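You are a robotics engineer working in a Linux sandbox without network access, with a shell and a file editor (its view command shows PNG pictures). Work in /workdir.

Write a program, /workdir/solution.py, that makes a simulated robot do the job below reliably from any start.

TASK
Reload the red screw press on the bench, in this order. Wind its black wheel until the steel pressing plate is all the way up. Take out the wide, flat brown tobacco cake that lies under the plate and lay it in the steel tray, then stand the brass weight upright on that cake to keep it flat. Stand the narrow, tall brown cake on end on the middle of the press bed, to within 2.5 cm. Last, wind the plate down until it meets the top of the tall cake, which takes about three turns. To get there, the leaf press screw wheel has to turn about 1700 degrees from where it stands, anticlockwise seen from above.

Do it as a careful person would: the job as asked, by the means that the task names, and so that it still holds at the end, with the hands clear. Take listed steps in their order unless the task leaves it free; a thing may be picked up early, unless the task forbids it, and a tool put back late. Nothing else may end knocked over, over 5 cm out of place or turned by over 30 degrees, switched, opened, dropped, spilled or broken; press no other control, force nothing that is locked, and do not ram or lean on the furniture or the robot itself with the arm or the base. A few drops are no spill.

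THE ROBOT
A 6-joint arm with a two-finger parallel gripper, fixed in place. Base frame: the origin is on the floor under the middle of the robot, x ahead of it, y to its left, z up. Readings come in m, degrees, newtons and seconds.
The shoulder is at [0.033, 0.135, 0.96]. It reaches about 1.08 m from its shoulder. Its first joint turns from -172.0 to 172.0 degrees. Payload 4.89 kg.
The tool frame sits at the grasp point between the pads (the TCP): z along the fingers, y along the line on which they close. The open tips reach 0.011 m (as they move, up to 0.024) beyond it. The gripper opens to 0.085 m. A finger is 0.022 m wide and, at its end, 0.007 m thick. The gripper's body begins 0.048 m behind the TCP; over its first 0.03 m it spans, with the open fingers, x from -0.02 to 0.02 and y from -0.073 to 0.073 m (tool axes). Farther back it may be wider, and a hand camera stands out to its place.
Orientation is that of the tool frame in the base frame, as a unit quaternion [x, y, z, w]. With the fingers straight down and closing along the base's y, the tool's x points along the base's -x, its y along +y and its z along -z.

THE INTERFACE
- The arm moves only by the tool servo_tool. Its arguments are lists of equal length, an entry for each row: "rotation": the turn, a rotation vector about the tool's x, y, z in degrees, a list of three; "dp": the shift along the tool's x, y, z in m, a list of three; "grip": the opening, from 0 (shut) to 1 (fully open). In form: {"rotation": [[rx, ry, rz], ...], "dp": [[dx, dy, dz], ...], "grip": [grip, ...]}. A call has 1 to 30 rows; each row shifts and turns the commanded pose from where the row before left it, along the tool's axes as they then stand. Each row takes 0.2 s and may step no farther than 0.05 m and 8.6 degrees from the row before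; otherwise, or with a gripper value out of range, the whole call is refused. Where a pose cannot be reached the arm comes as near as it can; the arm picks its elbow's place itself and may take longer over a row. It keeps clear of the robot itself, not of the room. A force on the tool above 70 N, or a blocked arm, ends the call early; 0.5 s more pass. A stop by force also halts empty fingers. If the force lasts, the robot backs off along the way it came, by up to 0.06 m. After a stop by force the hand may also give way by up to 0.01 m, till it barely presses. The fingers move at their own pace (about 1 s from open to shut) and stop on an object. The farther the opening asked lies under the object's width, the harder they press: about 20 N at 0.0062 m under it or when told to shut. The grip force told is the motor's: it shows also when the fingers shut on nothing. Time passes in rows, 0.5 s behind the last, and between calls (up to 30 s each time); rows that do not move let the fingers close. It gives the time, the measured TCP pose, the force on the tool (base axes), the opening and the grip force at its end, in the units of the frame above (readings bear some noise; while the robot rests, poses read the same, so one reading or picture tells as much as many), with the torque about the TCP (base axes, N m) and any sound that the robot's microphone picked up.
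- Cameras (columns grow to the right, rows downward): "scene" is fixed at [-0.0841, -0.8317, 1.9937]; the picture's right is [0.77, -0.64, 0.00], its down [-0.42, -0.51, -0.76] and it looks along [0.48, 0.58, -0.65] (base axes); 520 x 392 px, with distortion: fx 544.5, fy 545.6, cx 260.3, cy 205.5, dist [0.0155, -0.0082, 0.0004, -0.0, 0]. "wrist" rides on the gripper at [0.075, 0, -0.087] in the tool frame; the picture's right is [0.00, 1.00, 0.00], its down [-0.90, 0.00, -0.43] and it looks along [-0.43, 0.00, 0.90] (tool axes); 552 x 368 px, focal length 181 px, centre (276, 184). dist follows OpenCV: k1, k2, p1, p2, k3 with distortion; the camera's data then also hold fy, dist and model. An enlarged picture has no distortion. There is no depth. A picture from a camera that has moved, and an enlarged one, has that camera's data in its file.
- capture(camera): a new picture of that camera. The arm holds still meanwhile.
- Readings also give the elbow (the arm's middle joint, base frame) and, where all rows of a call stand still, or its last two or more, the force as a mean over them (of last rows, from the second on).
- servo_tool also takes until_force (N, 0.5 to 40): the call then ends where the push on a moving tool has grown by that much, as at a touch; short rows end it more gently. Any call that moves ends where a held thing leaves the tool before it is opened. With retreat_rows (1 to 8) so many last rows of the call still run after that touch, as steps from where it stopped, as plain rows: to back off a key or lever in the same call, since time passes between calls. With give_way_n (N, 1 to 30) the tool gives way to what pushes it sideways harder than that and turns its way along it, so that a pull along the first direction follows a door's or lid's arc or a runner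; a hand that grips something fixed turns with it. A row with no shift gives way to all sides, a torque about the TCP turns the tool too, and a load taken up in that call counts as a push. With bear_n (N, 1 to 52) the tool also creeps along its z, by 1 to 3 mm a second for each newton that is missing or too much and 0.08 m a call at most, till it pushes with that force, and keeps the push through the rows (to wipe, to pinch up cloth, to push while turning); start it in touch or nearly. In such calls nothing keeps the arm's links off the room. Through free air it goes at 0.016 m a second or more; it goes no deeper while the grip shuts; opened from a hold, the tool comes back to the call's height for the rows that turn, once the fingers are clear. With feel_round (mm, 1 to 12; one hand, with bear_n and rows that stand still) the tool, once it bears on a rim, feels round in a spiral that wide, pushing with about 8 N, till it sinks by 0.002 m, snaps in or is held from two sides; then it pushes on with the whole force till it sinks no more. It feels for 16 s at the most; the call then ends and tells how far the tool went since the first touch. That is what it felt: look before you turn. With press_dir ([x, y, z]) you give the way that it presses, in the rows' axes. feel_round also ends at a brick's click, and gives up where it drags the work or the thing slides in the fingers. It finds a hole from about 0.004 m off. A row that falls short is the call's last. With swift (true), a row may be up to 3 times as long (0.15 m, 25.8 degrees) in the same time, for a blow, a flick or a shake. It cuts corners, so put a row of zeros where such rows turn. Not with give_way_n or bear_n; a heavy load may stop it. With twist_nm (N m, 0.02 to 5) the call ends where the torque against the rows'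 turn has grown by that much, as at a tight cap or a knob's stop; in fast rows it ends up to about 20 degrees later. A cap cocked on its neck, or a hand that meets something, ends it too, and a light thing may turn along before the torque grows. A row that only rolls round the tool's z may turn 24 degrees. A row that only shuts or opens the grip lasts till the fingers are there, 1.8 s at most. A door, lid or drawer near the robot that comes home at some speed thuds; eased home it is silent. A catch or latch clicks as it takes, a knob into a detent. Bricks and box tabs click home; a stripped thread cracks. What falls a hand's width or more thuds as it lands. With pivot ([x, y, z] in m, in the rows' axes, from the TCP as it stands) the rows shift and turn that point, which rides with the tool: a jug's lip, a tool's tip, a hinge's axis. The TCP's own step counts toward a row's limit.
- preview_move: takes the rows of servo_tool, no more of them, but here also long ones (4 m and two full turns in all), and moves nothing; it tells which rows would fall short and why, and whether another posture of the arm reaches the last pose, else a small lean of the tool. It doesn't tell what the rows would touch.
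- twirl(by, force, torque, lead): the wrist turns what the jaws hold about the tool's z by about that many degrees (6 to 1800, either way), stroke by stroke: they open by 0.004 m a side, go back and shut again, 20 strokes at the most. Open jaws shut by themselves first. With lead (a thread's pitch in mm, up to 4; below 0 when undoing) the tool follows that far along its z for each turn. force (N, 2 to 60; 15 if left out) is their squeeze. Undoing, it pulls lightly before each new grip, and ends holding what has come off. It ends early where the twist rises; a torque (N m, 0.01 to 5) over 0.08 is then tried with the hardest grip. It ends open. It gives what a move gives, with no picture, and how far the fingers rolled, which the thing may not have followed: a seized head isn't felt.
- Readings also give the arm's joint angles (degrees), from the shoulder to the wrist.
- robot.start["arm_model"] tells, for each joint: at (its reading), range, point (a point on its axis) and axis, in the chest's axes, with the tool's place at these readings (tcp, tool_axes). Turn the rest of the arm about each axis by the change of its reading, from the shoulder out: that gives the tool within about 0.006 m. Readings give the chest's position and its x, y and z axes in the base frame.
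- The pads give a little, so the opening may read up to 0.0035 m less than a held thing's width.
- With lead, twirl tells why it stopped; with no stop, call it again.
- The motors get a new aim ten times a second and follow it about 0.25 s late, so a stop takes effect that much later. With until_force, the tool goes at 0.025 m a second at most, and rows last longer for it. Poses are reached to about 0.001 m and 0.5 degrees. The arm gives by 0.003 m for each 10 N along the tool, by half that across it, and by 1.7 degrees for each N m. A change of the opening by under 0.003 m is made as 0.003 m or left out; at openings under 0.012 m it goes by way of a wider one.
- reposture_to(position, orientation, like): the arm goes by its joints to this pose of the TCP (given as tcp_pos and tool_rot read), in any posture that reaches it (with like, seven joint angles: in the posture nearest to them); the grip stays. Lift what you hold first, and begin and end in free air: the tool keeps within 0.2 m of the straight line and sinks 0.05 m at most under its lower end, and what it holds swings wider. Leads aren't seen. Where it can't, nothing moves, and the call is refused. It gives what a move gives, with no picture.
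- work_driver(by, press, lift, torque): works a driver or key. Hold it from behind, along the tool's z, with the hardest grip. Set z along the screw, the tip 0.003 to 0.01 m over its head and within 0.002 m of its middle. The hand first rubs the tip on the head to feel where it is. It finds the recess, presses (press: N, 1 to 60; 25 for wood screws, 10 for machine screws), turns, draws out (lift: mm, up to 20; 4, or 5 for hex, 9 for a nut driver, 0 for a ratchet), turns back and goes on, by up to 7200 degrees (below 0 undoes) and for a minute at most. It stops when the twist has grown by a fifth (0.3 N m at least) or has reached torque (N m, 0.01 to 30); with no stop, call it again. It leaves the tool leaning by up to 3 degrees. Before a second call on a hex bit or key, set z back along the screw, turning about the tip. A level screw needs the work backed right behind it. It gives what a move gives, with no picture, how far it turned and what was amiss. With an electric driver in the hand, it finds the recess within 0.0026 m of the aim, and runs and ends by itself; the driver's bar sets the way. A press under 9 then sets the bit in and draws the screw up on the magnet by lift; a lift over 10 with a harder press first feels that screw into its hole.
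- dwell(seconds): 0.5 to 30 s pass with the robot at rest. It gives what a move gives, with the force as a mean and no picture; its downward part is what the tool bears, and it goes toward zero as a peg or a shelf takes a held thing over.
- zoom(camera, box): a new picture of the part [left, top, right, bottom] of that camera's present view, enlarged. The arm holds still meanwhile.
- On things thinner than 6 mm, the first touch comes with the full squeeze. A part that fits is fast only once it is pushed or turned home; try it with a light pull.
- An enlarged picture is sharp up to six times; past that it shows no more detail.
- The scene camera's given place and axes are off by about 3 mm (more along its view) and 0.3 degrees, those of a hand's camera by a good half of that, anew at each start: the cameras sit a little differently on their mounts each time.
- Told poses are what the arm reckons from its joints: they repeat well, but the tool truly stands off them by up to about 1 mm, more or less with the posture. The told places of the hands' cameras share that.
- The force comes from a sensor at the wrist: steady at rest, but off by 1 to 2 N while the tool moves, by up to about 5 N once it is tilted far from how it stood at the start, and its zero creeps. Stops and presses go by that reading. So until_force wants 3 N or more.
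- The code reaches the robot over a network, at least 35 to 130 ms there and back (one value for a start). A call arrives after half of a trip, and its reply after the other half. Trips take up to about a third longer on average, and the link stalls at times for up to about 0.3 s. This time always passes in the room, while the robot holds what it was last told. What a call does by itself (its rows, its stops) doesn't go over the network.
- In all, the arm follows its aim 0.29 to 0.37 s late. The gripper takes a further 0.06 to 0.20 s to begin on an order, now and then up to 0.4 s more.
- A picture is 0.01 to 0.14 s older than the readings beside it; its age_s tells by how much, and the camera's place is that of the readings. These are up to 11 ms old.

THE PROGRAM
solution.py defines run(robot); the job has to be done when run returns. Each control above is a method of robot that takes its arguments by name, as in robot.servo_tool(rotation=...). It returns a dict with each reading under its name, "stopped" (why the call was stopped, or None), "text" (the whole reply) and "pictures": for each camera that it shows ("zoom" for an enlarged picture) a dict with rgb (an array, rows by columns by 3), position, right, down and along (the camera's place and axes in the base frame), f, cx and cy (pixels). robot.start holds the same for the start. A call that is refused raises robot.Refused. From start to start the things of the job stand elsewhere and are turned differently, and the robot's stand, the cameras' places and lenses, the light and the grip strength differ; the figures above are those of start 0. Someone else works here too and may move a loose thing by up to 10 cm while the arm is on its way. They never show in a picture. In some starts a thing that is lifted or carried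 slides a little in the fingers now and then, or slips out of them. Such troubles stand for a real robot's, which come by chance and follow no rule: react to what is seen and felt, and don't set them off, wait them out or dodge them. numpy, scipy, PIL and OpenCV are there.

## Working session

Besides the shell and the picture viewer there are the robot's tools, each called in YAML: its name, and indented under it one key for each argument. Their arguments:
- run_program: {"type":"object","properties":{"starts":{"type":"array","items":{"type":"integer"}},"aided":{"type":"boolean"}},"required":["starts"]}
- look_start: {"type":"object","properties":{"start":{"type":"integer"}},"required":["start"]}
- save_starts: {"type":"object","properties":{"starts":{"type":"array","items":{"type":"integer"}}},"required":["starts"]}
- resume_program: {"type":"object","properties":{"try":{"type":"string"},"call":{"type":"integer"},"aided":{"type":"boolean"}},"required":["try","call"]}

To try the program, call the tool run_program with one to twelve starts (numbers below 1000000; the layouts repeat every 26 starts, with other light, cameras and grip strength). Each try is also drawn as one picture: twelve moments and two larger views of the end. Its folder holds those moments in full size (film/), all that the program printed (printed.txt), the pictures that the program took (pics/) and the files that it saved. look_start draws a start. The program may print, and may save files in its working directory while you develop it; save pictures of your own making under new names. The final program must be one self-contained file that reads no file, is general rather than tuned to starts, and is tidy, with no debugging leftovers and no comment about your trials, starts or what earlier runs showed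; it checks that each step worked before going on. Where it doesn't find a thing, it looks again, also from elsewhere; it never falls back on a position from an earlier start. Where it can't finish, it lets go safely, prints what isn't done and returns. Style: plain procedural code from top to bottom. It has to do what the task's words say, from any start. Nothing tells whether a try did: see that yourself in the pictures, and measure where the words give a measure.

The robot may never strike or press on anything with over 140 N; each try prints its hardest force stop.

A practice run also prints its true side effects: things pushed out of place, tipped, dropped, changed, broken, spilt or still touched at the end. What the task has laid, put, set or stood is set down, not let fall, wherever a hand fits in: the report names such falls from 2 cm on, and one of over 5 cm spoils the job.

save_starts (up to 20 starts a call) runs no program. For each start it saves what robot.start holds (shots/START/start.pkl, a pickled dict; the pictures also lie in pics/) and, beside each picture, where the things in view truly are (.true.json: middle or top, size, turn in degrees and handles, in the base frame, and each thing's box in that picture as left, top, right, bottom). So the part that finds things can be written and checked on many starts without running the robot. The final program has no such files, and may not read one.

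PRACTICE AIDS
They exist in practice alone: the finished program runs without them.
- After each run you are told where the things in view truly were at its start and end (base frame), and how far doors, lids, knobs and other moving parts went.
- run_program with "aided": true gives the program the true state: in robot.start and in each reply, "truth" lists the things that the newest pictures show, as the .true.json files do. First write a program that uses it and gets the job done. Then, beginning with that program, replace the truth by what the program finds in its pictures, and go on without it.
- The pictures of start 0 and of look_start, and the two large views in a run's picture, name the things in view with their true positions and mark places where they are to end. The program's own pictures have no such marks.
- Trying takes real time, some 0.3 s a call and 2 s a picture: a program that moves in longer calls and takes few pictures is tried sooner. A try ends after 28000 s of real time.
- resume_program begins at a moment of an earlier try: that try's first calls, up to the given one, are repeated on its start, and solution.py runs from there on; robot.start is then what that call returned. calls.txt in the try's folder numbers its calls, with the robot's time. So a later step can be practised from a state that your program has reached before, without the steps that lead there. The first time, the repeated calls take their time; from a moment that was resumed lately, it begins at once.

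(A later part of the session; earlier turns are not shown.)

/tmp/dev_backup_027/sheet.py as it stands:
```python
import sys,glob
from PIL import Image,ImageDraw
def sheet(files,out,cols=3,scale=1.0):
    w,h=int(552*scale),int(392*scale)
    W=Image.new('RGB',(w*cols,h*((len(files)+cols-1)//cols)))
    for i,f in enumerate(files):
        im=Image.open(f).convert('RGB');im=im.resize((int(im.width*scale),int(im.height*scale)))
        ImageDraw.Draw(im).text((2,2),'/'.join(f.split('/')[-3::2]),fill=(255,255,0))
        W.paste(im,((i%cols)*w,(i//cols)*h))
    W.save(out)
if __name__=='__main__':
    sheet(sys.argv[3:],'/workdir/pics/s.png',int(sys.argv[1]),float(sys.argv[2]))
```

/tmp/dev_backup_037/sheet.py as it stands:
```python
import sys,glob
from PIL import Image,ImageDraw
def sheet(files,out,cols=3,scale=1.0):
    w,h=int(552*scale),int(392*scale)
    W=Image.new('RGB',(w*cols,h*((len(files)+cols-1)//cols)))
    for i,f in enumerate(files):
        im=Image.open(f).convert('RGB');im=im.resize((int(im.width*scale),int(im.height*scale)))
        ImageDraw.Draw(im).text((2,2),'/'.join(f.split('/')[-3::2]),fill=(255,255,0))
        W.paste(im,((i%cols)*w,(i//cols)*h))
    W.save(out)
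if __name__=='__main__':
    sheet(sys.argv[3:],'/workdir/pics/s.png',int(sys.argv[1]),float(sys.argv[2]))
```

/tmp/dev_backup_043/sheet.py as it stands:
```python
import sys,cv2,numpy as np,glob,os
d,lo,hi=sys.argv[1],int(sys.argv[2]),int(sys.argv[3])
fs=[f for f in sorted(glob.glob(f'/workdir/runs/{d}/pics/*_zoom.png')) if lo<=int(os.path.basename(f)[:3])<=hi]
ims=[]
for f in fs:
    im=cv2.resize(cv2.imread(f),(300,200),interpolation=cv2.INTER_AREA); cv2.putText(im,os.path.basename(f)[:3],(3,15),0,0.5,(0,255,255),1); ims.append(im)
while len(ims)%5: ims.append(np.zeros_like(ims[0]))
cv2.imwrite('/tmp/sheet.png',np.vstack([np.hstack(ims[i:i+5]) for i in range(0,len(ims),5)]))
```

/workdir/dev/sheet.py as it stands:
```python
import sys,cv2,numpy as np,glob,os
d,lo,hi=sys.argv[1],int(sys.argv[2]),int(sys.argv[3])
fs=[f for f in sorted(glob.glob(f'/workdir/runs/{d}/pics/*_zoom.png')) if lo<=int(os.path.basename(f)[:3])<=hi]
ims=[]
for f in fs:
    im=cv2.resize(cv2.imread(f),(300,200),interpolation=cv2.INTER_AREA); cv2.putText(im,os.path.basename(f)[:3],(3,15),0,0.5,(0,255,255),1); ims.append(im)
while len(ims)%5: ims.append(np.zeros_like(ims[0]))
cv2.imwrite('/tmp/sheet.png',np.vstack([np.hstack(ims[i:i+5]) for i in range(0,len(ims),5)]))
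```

View /tmp/sheet.png

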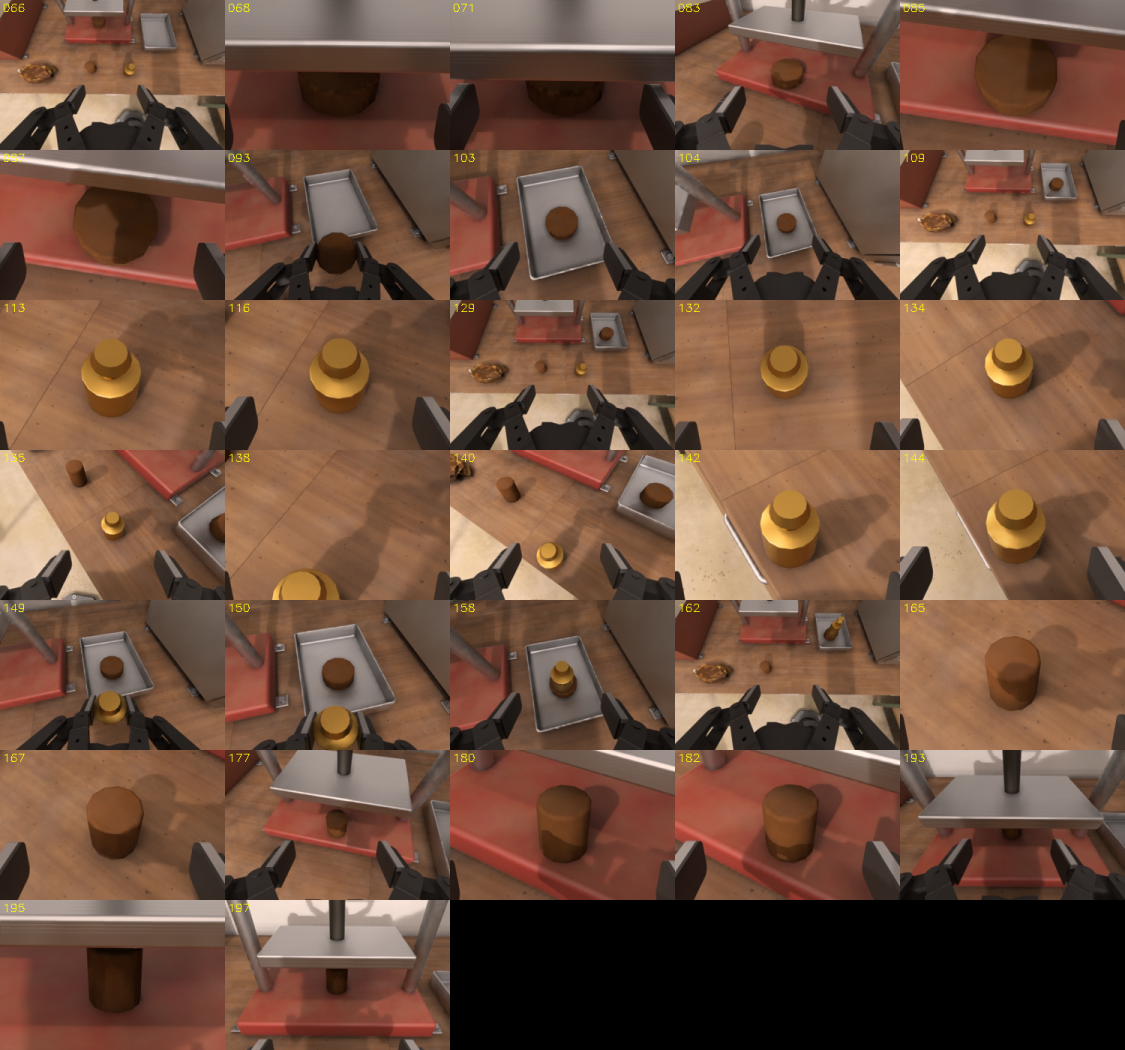

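run_program:
  starts: [521,548,576,604,631,659,686,715,742,770,797,828]

```text
start 521: the program ran to its end; ended at 285 s after 162 calls; force stops 0; side effects: none; picture: runs/045_start521/film.png
truly, at the start (base frame, m): leaf press screw wheel middle [0.839, 0.232, 1.119], turned to 1700.0 degrees (shut 0.0, open 2240.0); parts tray top [0.8, -0.04, 0.824], turned -180.0 degrees; test weight middle [0.6, 0.1, 0.851], turned 90.0 degrees; pressed tobacco cake middle [0.61, 0.25, 0.842], turned 90.0 degrees
truly, at the end (base frame, m): leaf press screw wheel middle [0.828, 0.221, 1.119], turned to 1094.7 degrees (shut 0.0, open 2240.0); pressed tobacco cake middle [0.784, -0.042, 0.836], turned 91.0 degrees; parts tray top [0.8, -0.04, 0.824], turned -180.0 degrees; test weight middle [0.785, -0.041, 0.879], turned 56.0 degrees; parts tray middle [0.8, -0.04, 0.835], turned -180.0 degrees; gloves drawer middle [0.695, 0.15, 0.701], slid to 0.0 (shut 0.0, open 0.348); leaf press platen middle [0.83, 0.23, 0.912], slid to 0.0274 (shut 0.0, open 0.056); leaf conditioner door middle [0.64, -0.371, 0.993], turned to 0.0 degrees (shut 0.0, open 110.0)
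truly, parts that move: leaf press screw wheel turns from 0 (shut) to 2240 (open) degrees: 1700 at the start, -0 to 1700 on the way, 1094.7 at the end; leaf press needle turns from 0 (shut) to 180 (open) degrees: -0 at the start, -0 to -0 on the way, -0 at the end; leaf press platen slides from 0 (shut) to 56 (open) mm: 42.5 at the start, 0 to 42.5 on the way, 27.4 at the end; gloves drawer slides from 0 (shut) to 348 (open) mm: 0 at the start, 0 to 0 on the way, 0 at the end; leaf conditioner door turns from 0 (shut) to 110 (open) degrees: 0 at the start, 0 to 0 on the way, 0 at the end; tags drawer slides from 0 (shut) to 348 (open) mm: 0 at the start, 0 to 0 on the way, 0 at the end
The press is reloaded.

start 548: the program ran to its end; ended at 283 s after 164 calls; force stops 0; side effects: none; picture: runs/045_start548/film.png
truly, at the start (base frame, m): leaf press screw wheel middle [0.686, -0.359, 1.119], turned to 1700.0 degrees (shut 0.0, open 2240.0); parts tray top [0.467, -0.523, 0.824], turned 135.0 degrees; test weight middle [0.424, -0.283, 0.851], turned 45.0 degrees; pressed tobacco cake middle [0.537, -0.184, 0.842], turned 45.0 degrees
truly, at the end (base frame, m): leaf press screw wheel middle [0.671, -0.358, 1.119], turned to 1094.5 degrees (shut 0.0, open 2240.0); pressed tobacco cake middle [0.453, -0.511, 0.836], turned 53.0 degrees; parts tray top [0.467, -0.523, 0.824], turned 135.0 degrees; test weight middle [0.452, -0.512, 0.879], turned 25.0 degrees; parts tray middle [0.467, -0.523, 0.835], turned 135.0 degrees; gloves drawer middle [0.527, -0.315, 0.701], slid to 0.0 (shut 0.0, open 0.348); leaf press platen middle [0.679, -0.354, 0.912], slid to 0.0274 (shut 0.0, open 0.056); leaf conditioner door middle [0.119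, -0.644, 0.993], turned to 0.0 degrees (shut 0.0, open 110.0)
truly, parts that move: leaf press screw wheel turns from 0 (shut) to 2240 (open) degrees: 1700 at the start, -0 to 1701.2 on the way, 1094.5 at the end; leaf press needle turns from 0 (shut) to 180 (open) degrees: -0 at the start, -0 to -0 on the way, -0 at the end; leaf press platen slides from 0 (shut) to 56 (open) mm: 42.5 at the start, 0 to 42.5 on the way, 27.4 at the end; gloves drawer slides from 0 (shut) to 348 (open) mm: 0 at the start, 0 to 0 on the way, 0 at the end; leaf conditioner door turns from 0 (shut) to 110 (open) degrees: 0 at the start, 0 to 0 on the way, 0 at the end; tags drawer slides from 0 (shut) to 348 (open) mm: 0 at the start, 0 to 0 on the way, 0 at the end
The press is reloaded.

start 576: the program ran to its end; ended at 273 s after 153 calls; force stops 0; side effects: none; picture: runs/045_start576/film.png
truly, at the start (base frame, m): leaf press screw wheel middle [0.789, 0.082, 1.119], turned to 1700.0 degrees (shut 0.0, open 2240.0); parts tray top [0.75, -0.19, 0.824], turned 180.0 degrees; test weight middle [0.55, -0.05, 0.851], turned 90.0 degrees; pressed tobacco cake middle [0.56, 0.1, 0.842], turned 90.0 degrees
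truly, at the end (base frame, m): leaf press screw wheel middle [0.778, 0.071, 1.119], turned to 1094.8 degrees (shut 0.0, open 2240.0); pressed tobacco cake middle [0.734, -0.191, 0.836], turned 78.0 degrees; parts tray top [0.75, -0.19, 0.824], turned -180.0 degrees; test weight middle [0.735, -0.191, 0.879], turned 80.0 degrees; parts tray middle [0.75, -0.19, 0.835], turned -180.0 degrees; leaf press platen middle [0.78, 0.08, 0.912], slid to 0.0274 (shut 0.0, open 0.056); gloves drawer middle [0.645, 0.0, 0.701], slid to 0.0 (shut 0.0, open 0.348); leaf conditioner door middle [0.589, -0.521, 0.993], turned to 0.0 degrees (shut 0.0, open 110.0)
truly, parts that move: leaf press screw wheel turns from 0 (shut) to 2240 (open) degrees: 1700 at the start, -0 to 1700 on the way, 1094.8 at the end; leaf press needle turns from 0 (shut) to 180 (open) degrees: -0 at the start, -0 to -0 on the way, -0 at the end; leaf press platen slides from 0 (shut) to 56 (open) mm: 42.5 at the start, 0 to 42.5 on the way, 27.4 at the end; gloves drawer slides from 0 (shut) to 348 (open) mm: 0 at the start, 0 to 0 on the way, 0 at the end; leaf conditioner door turns from 0 (shut) to 110 (open) degrees: 0 at the start, 0 to 0 on the way, 0 at the end; tags drawer slides from 0 (shut) to 348 (open) mm: 0 at the start, 0 to 0 on the way, 0 at the end
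The press is reloaded.

start 604: the program ran to its end; ended at 283 s after 158 calls; force stops 0; side effects: none; picture: runs/045_start604/film.png
truly, at the start (base frame, m): leaf press screw wheel middle [0.789, 0.082, 1.119], turned to 1700.0 degrees (shut 0.0, open 2240.0); parts tray top [0.75, -0.19, 0.824], turned -180.0 degrees; test weight middle [0.55, -0.05, 0.851], turned 90.0 degrees; pressed tobacco cake middle [0.56, 0.1, 0.842], turned 90.0 degrees
truly, at the end (base frame, m): leaf press screw wheel middle [0.778, 0.071, 1.119], turned to 1094.5 degrees (shut 0.0, open 2240.0); pressed tobacco cake middle [0.731, -0.19, 0.836], turned 78.0 degrees; test weight middle [0.731, -0.19, 0.879], turned 80.0 degrees; parts tray middle [0.75, -0.19, 0.835], turned -180.0 degrees; leaf press platen middle [0.78, 0.08, 0.912], slid to 0.0274 (shut 0.0, open 0.056); leaf conditioner door middle [0.59, -0.521, 0.993], turned to 0.0 degrees (shut 0.0, open 110.0)
truly, parts that move: leaf press screw wheel turns from 0 (shut) to 2240 (open) degrees: 1700 at the start, -0 to 1700.3 on the way, 1094.5 at the end; leaf press needle turns from 0 (shut) to 180 (open) degrees: -0 at the start, -0 to -0 on the way, -0 at the end; leaf press platen slides from 0 (shut) to 56 (open) mm: 42.5 at the start, 0 to 42.5 on the way, 27.4 at the end; gloves drawer slides from 0 (shut) to 348 (open) mm: 0 at the start, 0 to 0 on the way, 0 at the end; leaf conditioner door turns from 0 (shut) to 110 (open) degrees: 0 at the start, 0 to 0 on the way, 0 at the end; tags drawer slides from 0 (shut) to 348 (open) mm: 0 at the start, 0 to 0 on the way, 0 at the end
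The press is reloaded.

start 631: the program ran to its end; ended at 266 s after 143 calls; force stops 0; side effects: none; picture: runs/045_start631/film.png
truly, at the start (base frame, m): leaf press screw wheel middle [0.789, 0.082, 1.119], turned to 1700.0 degrees (shut 0.0, open 2240.0); parts tray top [0.75, -0.19, 0.824], turned -180.0 degrees; test weight middle [0.55, -0.05, 0.851], turned 90.0 degrees; pressed tobacco cake middle [0.56, 0.1, 0.842], turned 90.0 degrees
truly, at the end (base frame, m): leaf press screw wheel middle [0.778, 0.071, 1.119], turned to 1094.6 degrees (shut 0.0, open 2240.0); pressed tobacco cake middle [0.733, -0.188, 0.836], turned 82.0 degrees; parts tray top [0.75, -0.19, 0.824], turned -180.0 degrees; test weight middle [0.733, -0.186, 0.879], turned 82.0 degrees; parts tray middle [0.75, -0.19, 0.835], turned -180.0 degrees; leaf press platen middle [0.78, 0.08, 0.912], slid to 0.0274 (shut 0.0, open 0.056); gloves drawer middle [0.645, 0.0, 0.701], slid to 0.0 (shut 0.0, open 0.348); leaf conditioner door middle [0.59, -0.521, 0.993], turned to 0.0 degrees (shut 0.0, open 110.0)
truly, parts that move: leaf press screw wheel turns from 0 (shut) to 2240 (open) degrees: 1700 at the start, -0 to 1700 on the way, 1094.6 at the end; leaf press needle turns from 0 (shut) to 180 (open) degrees: -0 at the start, -0 to -0 on the way, -0 at the end; leaf press platen slides from 0 (shut) to 56 (open) mm: 42.5 at the start, 0 to 42.5 on the way, 27.4 at the end; gloves drawer slides from 0 (shut) to 348 (open) mm: 0 at the start, 0 to 0 on the way, 0 at the end; leaf conditioner door turns from 0 (shut) to 110 (open) degrees: 0 at the start, 0 to 0 on the way, 0 at the end; tags drawer slides from 0 (shut) to 348 (open) mm: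 0 at the start, 0 to 0 on the way, 0 at the end
The press is reloaded.

start 659: the program ran to its end; ended at 296 s after 160 calls; force stops 0; side effects: none; picture: runs/045_start659/film.png
truly, at the start (base frame, m): leaf press screw wheel middle [0.686, -0.288, 1.119], turned to 1700.0 degrees (shut 0.0, open 2240.0); parts tray top [0.467, -0.453, 0.824], turned 135.0 degrees; test weight middle [0.424, -0.212, 0.851], turned 45.0 degrees; pressed tobacco cake middle [0.537, -0.113, 0.842], turned 45.0 degrees
truly, at the end (base frame, m): leaf press screw wheel middle [0.671, -0.288, 1.119], turned to 1094.8 degrees (shut 0.0, open 2240.0); pressed tobacco cake middle [0.455, -0.441, 0.836], turned 52.0 degrees; parts tray top [0.467, -0.453, 0.824], turned 135.0 degrees; test weight middle [0.457, -0.441, 0.879], turned 36.0 degrees; parts tray middle [0.467, -0.453, 0.835], turned 135.0 degrees; gloves drawer middle [0.527, -0.244, 0.701], slid to 0.0 (shut 0.0, open 0.348); leaf press platen middle [0.679, -0.283, 0.912], slid to 0.0274 (shut 0.0, open 0.056); leaf conditioner door middle [0.119, -0.573, 0.993], turned to 0.0 degrees (shut 0.0, open 110.0)
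truly, parts that move: leaf press screw wheel turns from 0 (shut) to 2240 (open) degrees: 1700 at the start, -0 to 1700 on the way, 1094.8 at the end; leaf press needle turns from 0 (shut) to 180 (open) degrees: -0 at the start, -0 to -0 on the way, -0 at the end; leaf press platen slides from 0 (shut) to 56 (open) mm: 42.5 at the start, 0 to 42.5 on the way, 27.4 at the end; gloves drawer slides from 0 (shut) to 348 (open) mm: 0 at the start, 0 to 0 on the way, 0 at the end; leaf conditioner door turns from 0 (shut) to 110 (open) degrees: 0 at the start, 0 to 0 on the way, 0 at the end; tags drawer slides from 0 (shut) to 348 (open) mm: 0 at the start, 0 to 0 on the way, 0 at the end
The press is reloaded.

start 686: the program ran to its end; ended at 282 s after 153 calls; force stops 0; side effects: none; picture: runs/045_start686/film.png
truly, at the start (base frame, m): leaf press screw wheel middle [0.686, -0.359, 1.119], turned to 1700.0 degrees (shut 0.0, open 2240.0); parts tray top [0.467, -0.523, 0.824], turned 135.0 degrees; test weight middle [0.424, -0.283, 0.851], turned 45.0 degrees; pressed tobacco cake middle [0.537, -0.184, 0.842], turned 45.0 degrees
truly, at the end (base frame, m): leaf press screw wheel middle [0.671, -0.358, 1.119], turned to 1094.5 degrees (shut 0.0, open 2240.0); pressed tobacco cake middle [0.455, -0.512, 0.836], turned 49.0 degrees; parts tray top [0.467, -0.523, 0.824], turned 135.0 degrees; test weight middle [0.456, -0.511, 0.879], turned 38.0 degrees; parts tray middle [0.467, -0.523, 0.835], turned 135.0 degrees; gloves drawer middle [0.527, -0.314, 0.701], slid to 0.0 (shut 0.0, open 0.348); leaf press platen middle [0.679, -0.354, 0.912], slid to 0.0274 (shut 0.0, open 0.056); leaf conditioner door middle [0.119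, -0.644, 0.993], turned to 0.0 degrees (shut 0.0, open 110.0)
truly, parts that move: leaf press screw wheel turns from 0 (shut) to 2240 (open) degrees: 1700 at the start, -0 to 1700 on the way, 1094.5 at the end; leaf press needle turns from 0 (shut) to 180 (open) degrees: -0 at the start, -0 to -0 on the way, -0 at the end; leaf press platen slides from 0 (shut) to 56 (open) mm: 42.5 at the start, 0 to 42.5 on the way, 27.4 at the end; gloves drawer slides from 0 (shut) to 348 (open) mm: 0 at the start, 0 to 0 on the way, 0 at the end; leaf conditioner door turns from 0 (shut) to 110 (open) degrees: 0 at the start, 0 to 0 on the way, 0 at the end; tags drawer slides from 0 (shut) to 348 (open) mm: 0 at the start, 0 to 0 on the way, 0 at the end
The press is reloaded.

start 715: the program ran to its end; ended at 346 s after 187 calls; force stops 0; side effects: none; picture: runs/045_start715/film.png
truly, at the start (base frame, m): leaf press screw wheel middle [0.686, -0.359, 1.119], turned to 1700.0 degrees (shut 0.0, open 2240.0); pressed tobacco cake middle [0.679, -0.354, 0.862], turned 45.0 degrees; parts tray top [0.467, -0.523, 0.824], turned 135.0 degrees; test weight middle [0.424, -0.283, 0.851], turned 45.0 degrees; pressed tobacco cake middle [0.537, -0.184, 0.842], turned 45.0 degrees; leaf press bed top [0.679, -0.354, 0.85], turned -135.0 degrees
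truly, at the end (base frame, m): leaf press screw wheel middle [0.671, -0.358, 1.119], turned to 1094.6 degrees (shut 0.0, open 2240.0); pressed tobacco cake middle [0.452, -0.508, 0.836], turned 65.0 degrees; parts tray top [0.467, -0.523, 0.824], turned 135.0 degrees; test weight middle [0.452, -0.505, 0.879], turned 43.0 degrees; pressed tobacco cake middle [0.679, -0.354, 0.872], turned 21.0 degrees; leaf press bed top [0.679, -0.354, 0.85], turned -135.0 degrees; parts tray middle [0.467, -0.523, 0.835], turned 135.0 degrees; gloves drawer middle [0.527, -0.314, 0.701], slid to 0.0 (shut 0.0, open 0.348); leaf press platen middle [0.679, -0.354, 0.912], slid to 0.0274 (shut 0.0, open 0.056); leaf conditioner door middle [0.119, -0.644, 0.993], turned to 0.0 degrees (shut 0.0, open 110.0)
truly, parts that move: leaf press screw wheel turns from 0 (shut) to 2240 (open) degrees: 1700 at the start, -0 to 1700.4 on the way, 1094.6 at the end; leaf press needle turns from 0 (shut) to 180 (open) degrees: -0 at the start, -0 to -0 on the way, -0 at the end; leaf press platen slides from 0 (shut) to 56 (open) mm: 42.5 at the start, 0 to 42.5 on the way, 27.4 at the end; gloves drawer slides from 0 (shut) to 348 (open) mm: 0 at the start, 0 to 0 on the way, 0 at the end; leaf conditioner door turns from 0 (shut) to 110 (open) degrees: 0 at the start, 0 to 0 on the way, 0 at the end; tags drawer slides from 0 (shut) to 348 (open) mm: 0 at the start, 0 to 0 on the way, 0 at the end
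The press is reloaded.

start 742: the program ran to its end; ended at 278 s after 151 calls; force stops 0; side effects: none; picture: runs/045_start742/film.png
truly, at the start (base frame, m): leaf press screw wheel middle [0.789, -0.118, 1.119], turned to 1700.0 degrees (shut 0.0, open 2240.0); parts tray top [0.75, -0.39, 0.824], turned 180.0 degrees; test weight middle [0.55, -0.25, 0.851], turned 90.0 degrees; pressed tobacco cake middle [0.56, -0.1, 0.842], turned 90.0 degrees
truly, at the end (base frame, m): leaf press screw wheel middle [0.778, -0.129, 1.119], turned to 1094.4 degrees (shut 0.0, open 2240.0); pressed tobacco cake middle [0.735, -0.392, 0.836], turned 35.0 degrees; parts tray top [0.75, -0.39, 0.824], turned -180.0 degrees; test weight middle [0.734, -0.392, 0.879], turned 87.0 degrees; parts tray middle [0.75, -0.39, 0.835], turned -180.0 degrees; leaf press platen middle [0.78, -0.12, 0.912], slid to 0.0274 (shut 0.0, open 0.056); gloves drawer middle [0.645, -0.2, 0.701], slid to 0.0 (shut 0.0, open 0.348); leaf conditioner door middle [0.589, -0.721, 0.993], turned to 0.0 degrees (shut 0.0, open 110.0)
truly, parts that move: leaf press screw wheel turns from 0 (shut) to 2240 (open) degrees: 1700 at the start, -0 to 1700.6 on the way, 1094.4 at the end; leaf drying cabinet vent damper turns from 0 (shut) to 90 (open) degrees: -0 at the start, -0 to -0 on the way, -0 at the end; leaf press needle turns from 0 (shut) to 180 (open) degrees: -0 at the start, -0 to -0 on the way, -0 at the end; leaf press platen slides from 0 (shut) to 56 (open) mm: 42.5 at the start, 0 to 42.5 on the way, 27.4 at the end; gloves drawer slides from 0 (shut) to 348 (open) mm: 0 at the start, 0 to 0 on the way, 0 at the end; leaf conditioner door turns from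 0 (shut) to 110 (open) degrees: 0 at the start, 0 to 0 on the way, 0 at the end; tags drawer slides from 0 (shut) to 348 (open) mm: 0 at the start, 0 to 0 on the way, 0 at the end
The press is reloaded.

start 770: the program ran to its end; ended at 283 s after 165 calls; force stops 0; side effects: none; picture: runs/045_start770/film.png
truly, at the start (base frame, m): leaf press screw wheel middle [0.686, -0.288, 1.119], turned to 1700.0 degrees (shut 0.0, open 2240.0); parts tray top [0.467, -0.453, 0.824], turned 135.0 degrees; test weight middle [0.424, -0.212, 0.851], turned 45.0 degrees; pressed tobacco cake middle [0.537, -0.113, 0.842], turned 45.0 degrees
truly, at the end (base frame, m): leaf press screw wheel middle [0.671, -0.288, 1.119], turned to 1094.7 degrees (shut 0.0, open 2240.0); pressed tobacco cake middle [0.455, -0.439, 0.836], turned 47.0 degrees; parts tray top [0.467, -0.453, 0.824], turned 135.0 degrees; test weight middle [0.457, -0.437, 0.879], turned 39.0 degrees; parts tray middle [0.467, -0.453, 0.835], turned 135.0 degrees; gloves drawer middle [0.527, -0.244, 0.701], slid to 0.0 (shut 0.0, open 0.348); leaf press platen middle [0.679, -0.283, 0.912], slid to 0.0274 (shut 0.0, open 0.056); leaf conditioner door middle [0.119, -0.573, 0.993], turned to 0.0 degrees (shut 0.0, open 110.0)
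truly, parts that move: leaf press screw wheel turns from 0 (shut) to 2240 (open) degrees: 1700 at the start, -0 to 1700 on the way, 1094.7 at the end; leaf press platen slides from 0 (shut) to 56 (open) mm: 42.5 at the start, 0 to 42.5 on the way, 27.4 at the end; leaf press needle turns from 0 (shut) to 180 (open) degrees: -0 at the start, -0 to -0 on the way, -0 at the end; gloves drawer slides from 0 (shut) to 348 (open) mm: 0 at the start, 0 to 0 on the way, 0 at the end; leaf conditioner door turns from 0 (shut) to 110 (open) degrees: 0 at the start, 0 to 0 on the way, 0 at the end
The press is reloaded.

start 797: the program ran to its end; ended at 304 s after 157 calls; force stops 0; side effects: none; picture: runs/045_start797/film.png
truly, at the start (base frame, m): leaf press screw wheel middle [0.43, 0.686, 1.119], turned to 1700.0 degrees (shut 0.0, open 2240.0); parts tray top [0.594, 0.467, 0.824], turned -135.0 degrees; test weight middle [0.354, 0.424, 0.851], turned 135.0 degrees; pressed tobacco cake middle [0.255, 0.537, 0.842], turned 135.0 degrees; leaf press bed top [0.424, 0.679, 0.85], turned -45.0 degrees
truly, at the end (base frame, m): leaf press screw wheel middle [0.429, 0.671, 1.119], turned to 1094.5 degrees (shut 0.0, open 2240.0); pressed tobacco cake middle [0.582, 0.454, 0.836], turned 122.0 degrees; parts tray top [0.594, 0.467, 0.824], turned -135.0 degrees; test weight middle [0.581, 0.454, 0.879], turned 106.0 degrees; parts tray middle [0.594, 0.467, 0.835], turned -135.0 degrees; gloves drawer middle [0.385, 0.527, 0.701], slid to 0.0 (shut 0.0, open 0.348); leaf press platen middle [0.424, 0.679, 0.912], slid to 0.0274 (shut 0.0, open 0.056); leaf conditioner door middle [0.715, 0.119, 0.993], turned to 0.0 degrees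 (shut 0.0, open 110.0)
truly, parts that move: leaf press screw wheel turns from 0 (shut) to 2240 (open) degrees: 1700 at the start, 0 to 1700 on the way, 1094.5 at the end; leaf press needle turns from 0 (shut) to 180 (open) degrees: -0 at the start, -0 to -0 on the way, -0 at the end; leaf press platen slides from 0 (shut) to 56 (open) mm: 42.5 at the start, 0 to 42.5 on the way, 27.4 at the end; gloves drawer slides from 0 (shut) to 348 (open) mm: 0 at the start, 0 to 0 on the way, 0 at the end; leaf conditioner door turns from 0 (shut) to 110 (open) degrees: 0 at the start, 0 to 0 on the way, 0 at the end; tags drawer slides from 0 (shut) to 348 (open) mm: 0 at the start, 0 to 0 on the way, 0 at the end
The press is reloaded.

start 828: the program ran to its end; ended at 299 s after 158 calls; force stops 0; side effects: none; picture: runs/045_start828/film.png
truly, at the start (base frame, m): leaf press screw wheel middle [0.686, -0.288, 1.119], turned to 1700.0 degrees (shut 0.0, open 2240.0); parts tray top [0.467, -0.453, 0.824], turned 135.0 degrees; test weight middle [0.424, -0.212, 0.851], turned 45.0 degrees; pressed tobacco cake middle [0.537, -0.113, 0.842], turned 45.0 degrees
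truly, at the end (base frame, m): leaf press screw wheel middle [0.671, -0.288, 1.119], turned to 1094.6 degrees (shut 0.0, open 2240.0); pressed tobacco cake middle [0.451, -0.442, 0.836], turned 52.0 degrees; parts tray top [0.467, -0.453, 0.824], turned 135.0 degrees; test weight middle [0.447, -0.444, 0.879], turned 37.0 degrees; parts tray middle [0.467, -0.453, 0.835], turned 135.0 degrees; gloves drawer middle [0.527, -0.244, 0.701], slid to 0.0 (shut 0.0, open 0.348); leaf press platen middle [0.679, -0.283, 0.912], slid to 0.0274 (shut 0.0, open 0.056); leaf conditioner door middle [0.119, -0.573, 0.993], turned to 0.0 degrees (shut 0.0, open 110.0)
truly, parts that move: leaf press screw wheel turns from 0 (shut) to 2240 (open) degrees: 1700 at the start, -0 to 1701.8 on the way, 1094.6 at the end; leaf press needle turns from 0 (shut) to 180 (open) degrees: -0 at the start, -0 to -0 on the way, -0 at the end; leaf press platen slides from 0 (shut) to 56 (open) mm: 42.5 at the start, 0 to 42.5 on the way, 27.4 at the end; gloves drawer slides from 0 (shut) to 348 (open) mm: 0 at the start, 0 to 0 on the way, 0 at the end; leaf conditioner door turns from 0 (shut) to 110 (open) degrees: 0 at the start, 0 to 0 on the way, 0 at the end; tags drawer slides from 0 (shut) to 348 (open) mm: 0 at the start, 0 to 0 on the way, 0 at the end
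The press is reloaded.
```

```bash
cd /workdir; python3 dev/tallcheck.py 045 521:0.83,0.23,0 548:0.679,-0.354,-45 576:0.78,0.08,0 604:0.78,0.08,0 631:0.78,0.08,0 659:0.679,-0.283,-45 686:0.679,-0.354,-45 715:0.679,-0.354,-45 742:0.78,-0.12,0 770:0.679,-0.283,-45 797:0.424,0.679,45 828:0.679,-0.283,-45; for d in runs/044_* runs/045_*; do echo -n "${d#runs/0??_start}:$(grep -c zoom $d/calls.txt) "; done; echo; md5sum solution.py runs/045_start828/solution.py runs/044_start232/solution.py; python3 dev/sheet.py 045_start715 55 175; python3 -c "
import cv2; a=cv2.imread('/tmp/sheet.png'); cv2.imwrite('/tmp/sheet.png',cv2.resize(a,None,fx=0.7,fy=0.7,interpolation=cv2.INTER_AREA))"
```

```text
521 193 off middle mm [0.7 3. ] share 1.00
548 193 off middle mm [-1.8 -3.9] share 1.00
576 181 off middle mm [-3.1  0.4] share 1.00
604 187 off middle mm [-1.5 -1.4] share 1.00
631 172 off middle mm [-0.  6.] share 1.00
659 189 off middle mm [0.7 5.7] share 1.00
686 184 off middle mm [-2.1  2. ] share 1.00
715 218 off middle mm [-5.5  0.7] share 1.00
742 180 off middle mm [-1.6 -2.6] share 1.00
770 192 off middle mm [-1.3  7.4] share 1.00
797 186 off middle mm [0.7 4.4] share 1.00
828 187 off middle mm [-1.1 -7.5] share 1.00
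232:37 233:34 301:38 315:34 320:34 343:34 357:35 376:42 384:35 413:34 427:34 442:36 521:34 548:37 576:34 604:34 631:34 659:34 686:34 715:42 742:34 770:34 797:36 828:37 
f19aeeff42601f3db108efd6e4765763  solution.py
f19aeeff42601f3db108efd6e4765763  runs/045_start828/solution.py
f19aeeff42601f3db108efd6e4765763  runs/044_start232/solution.py
```

View /tmp/sheet.png

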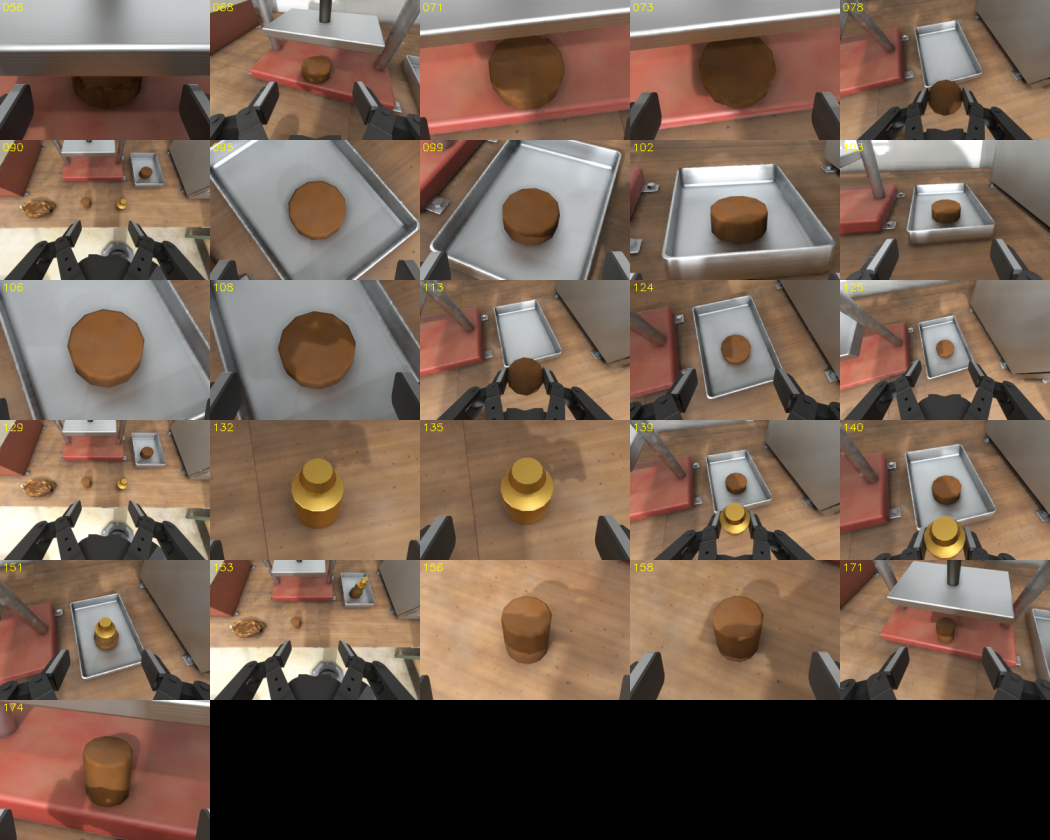

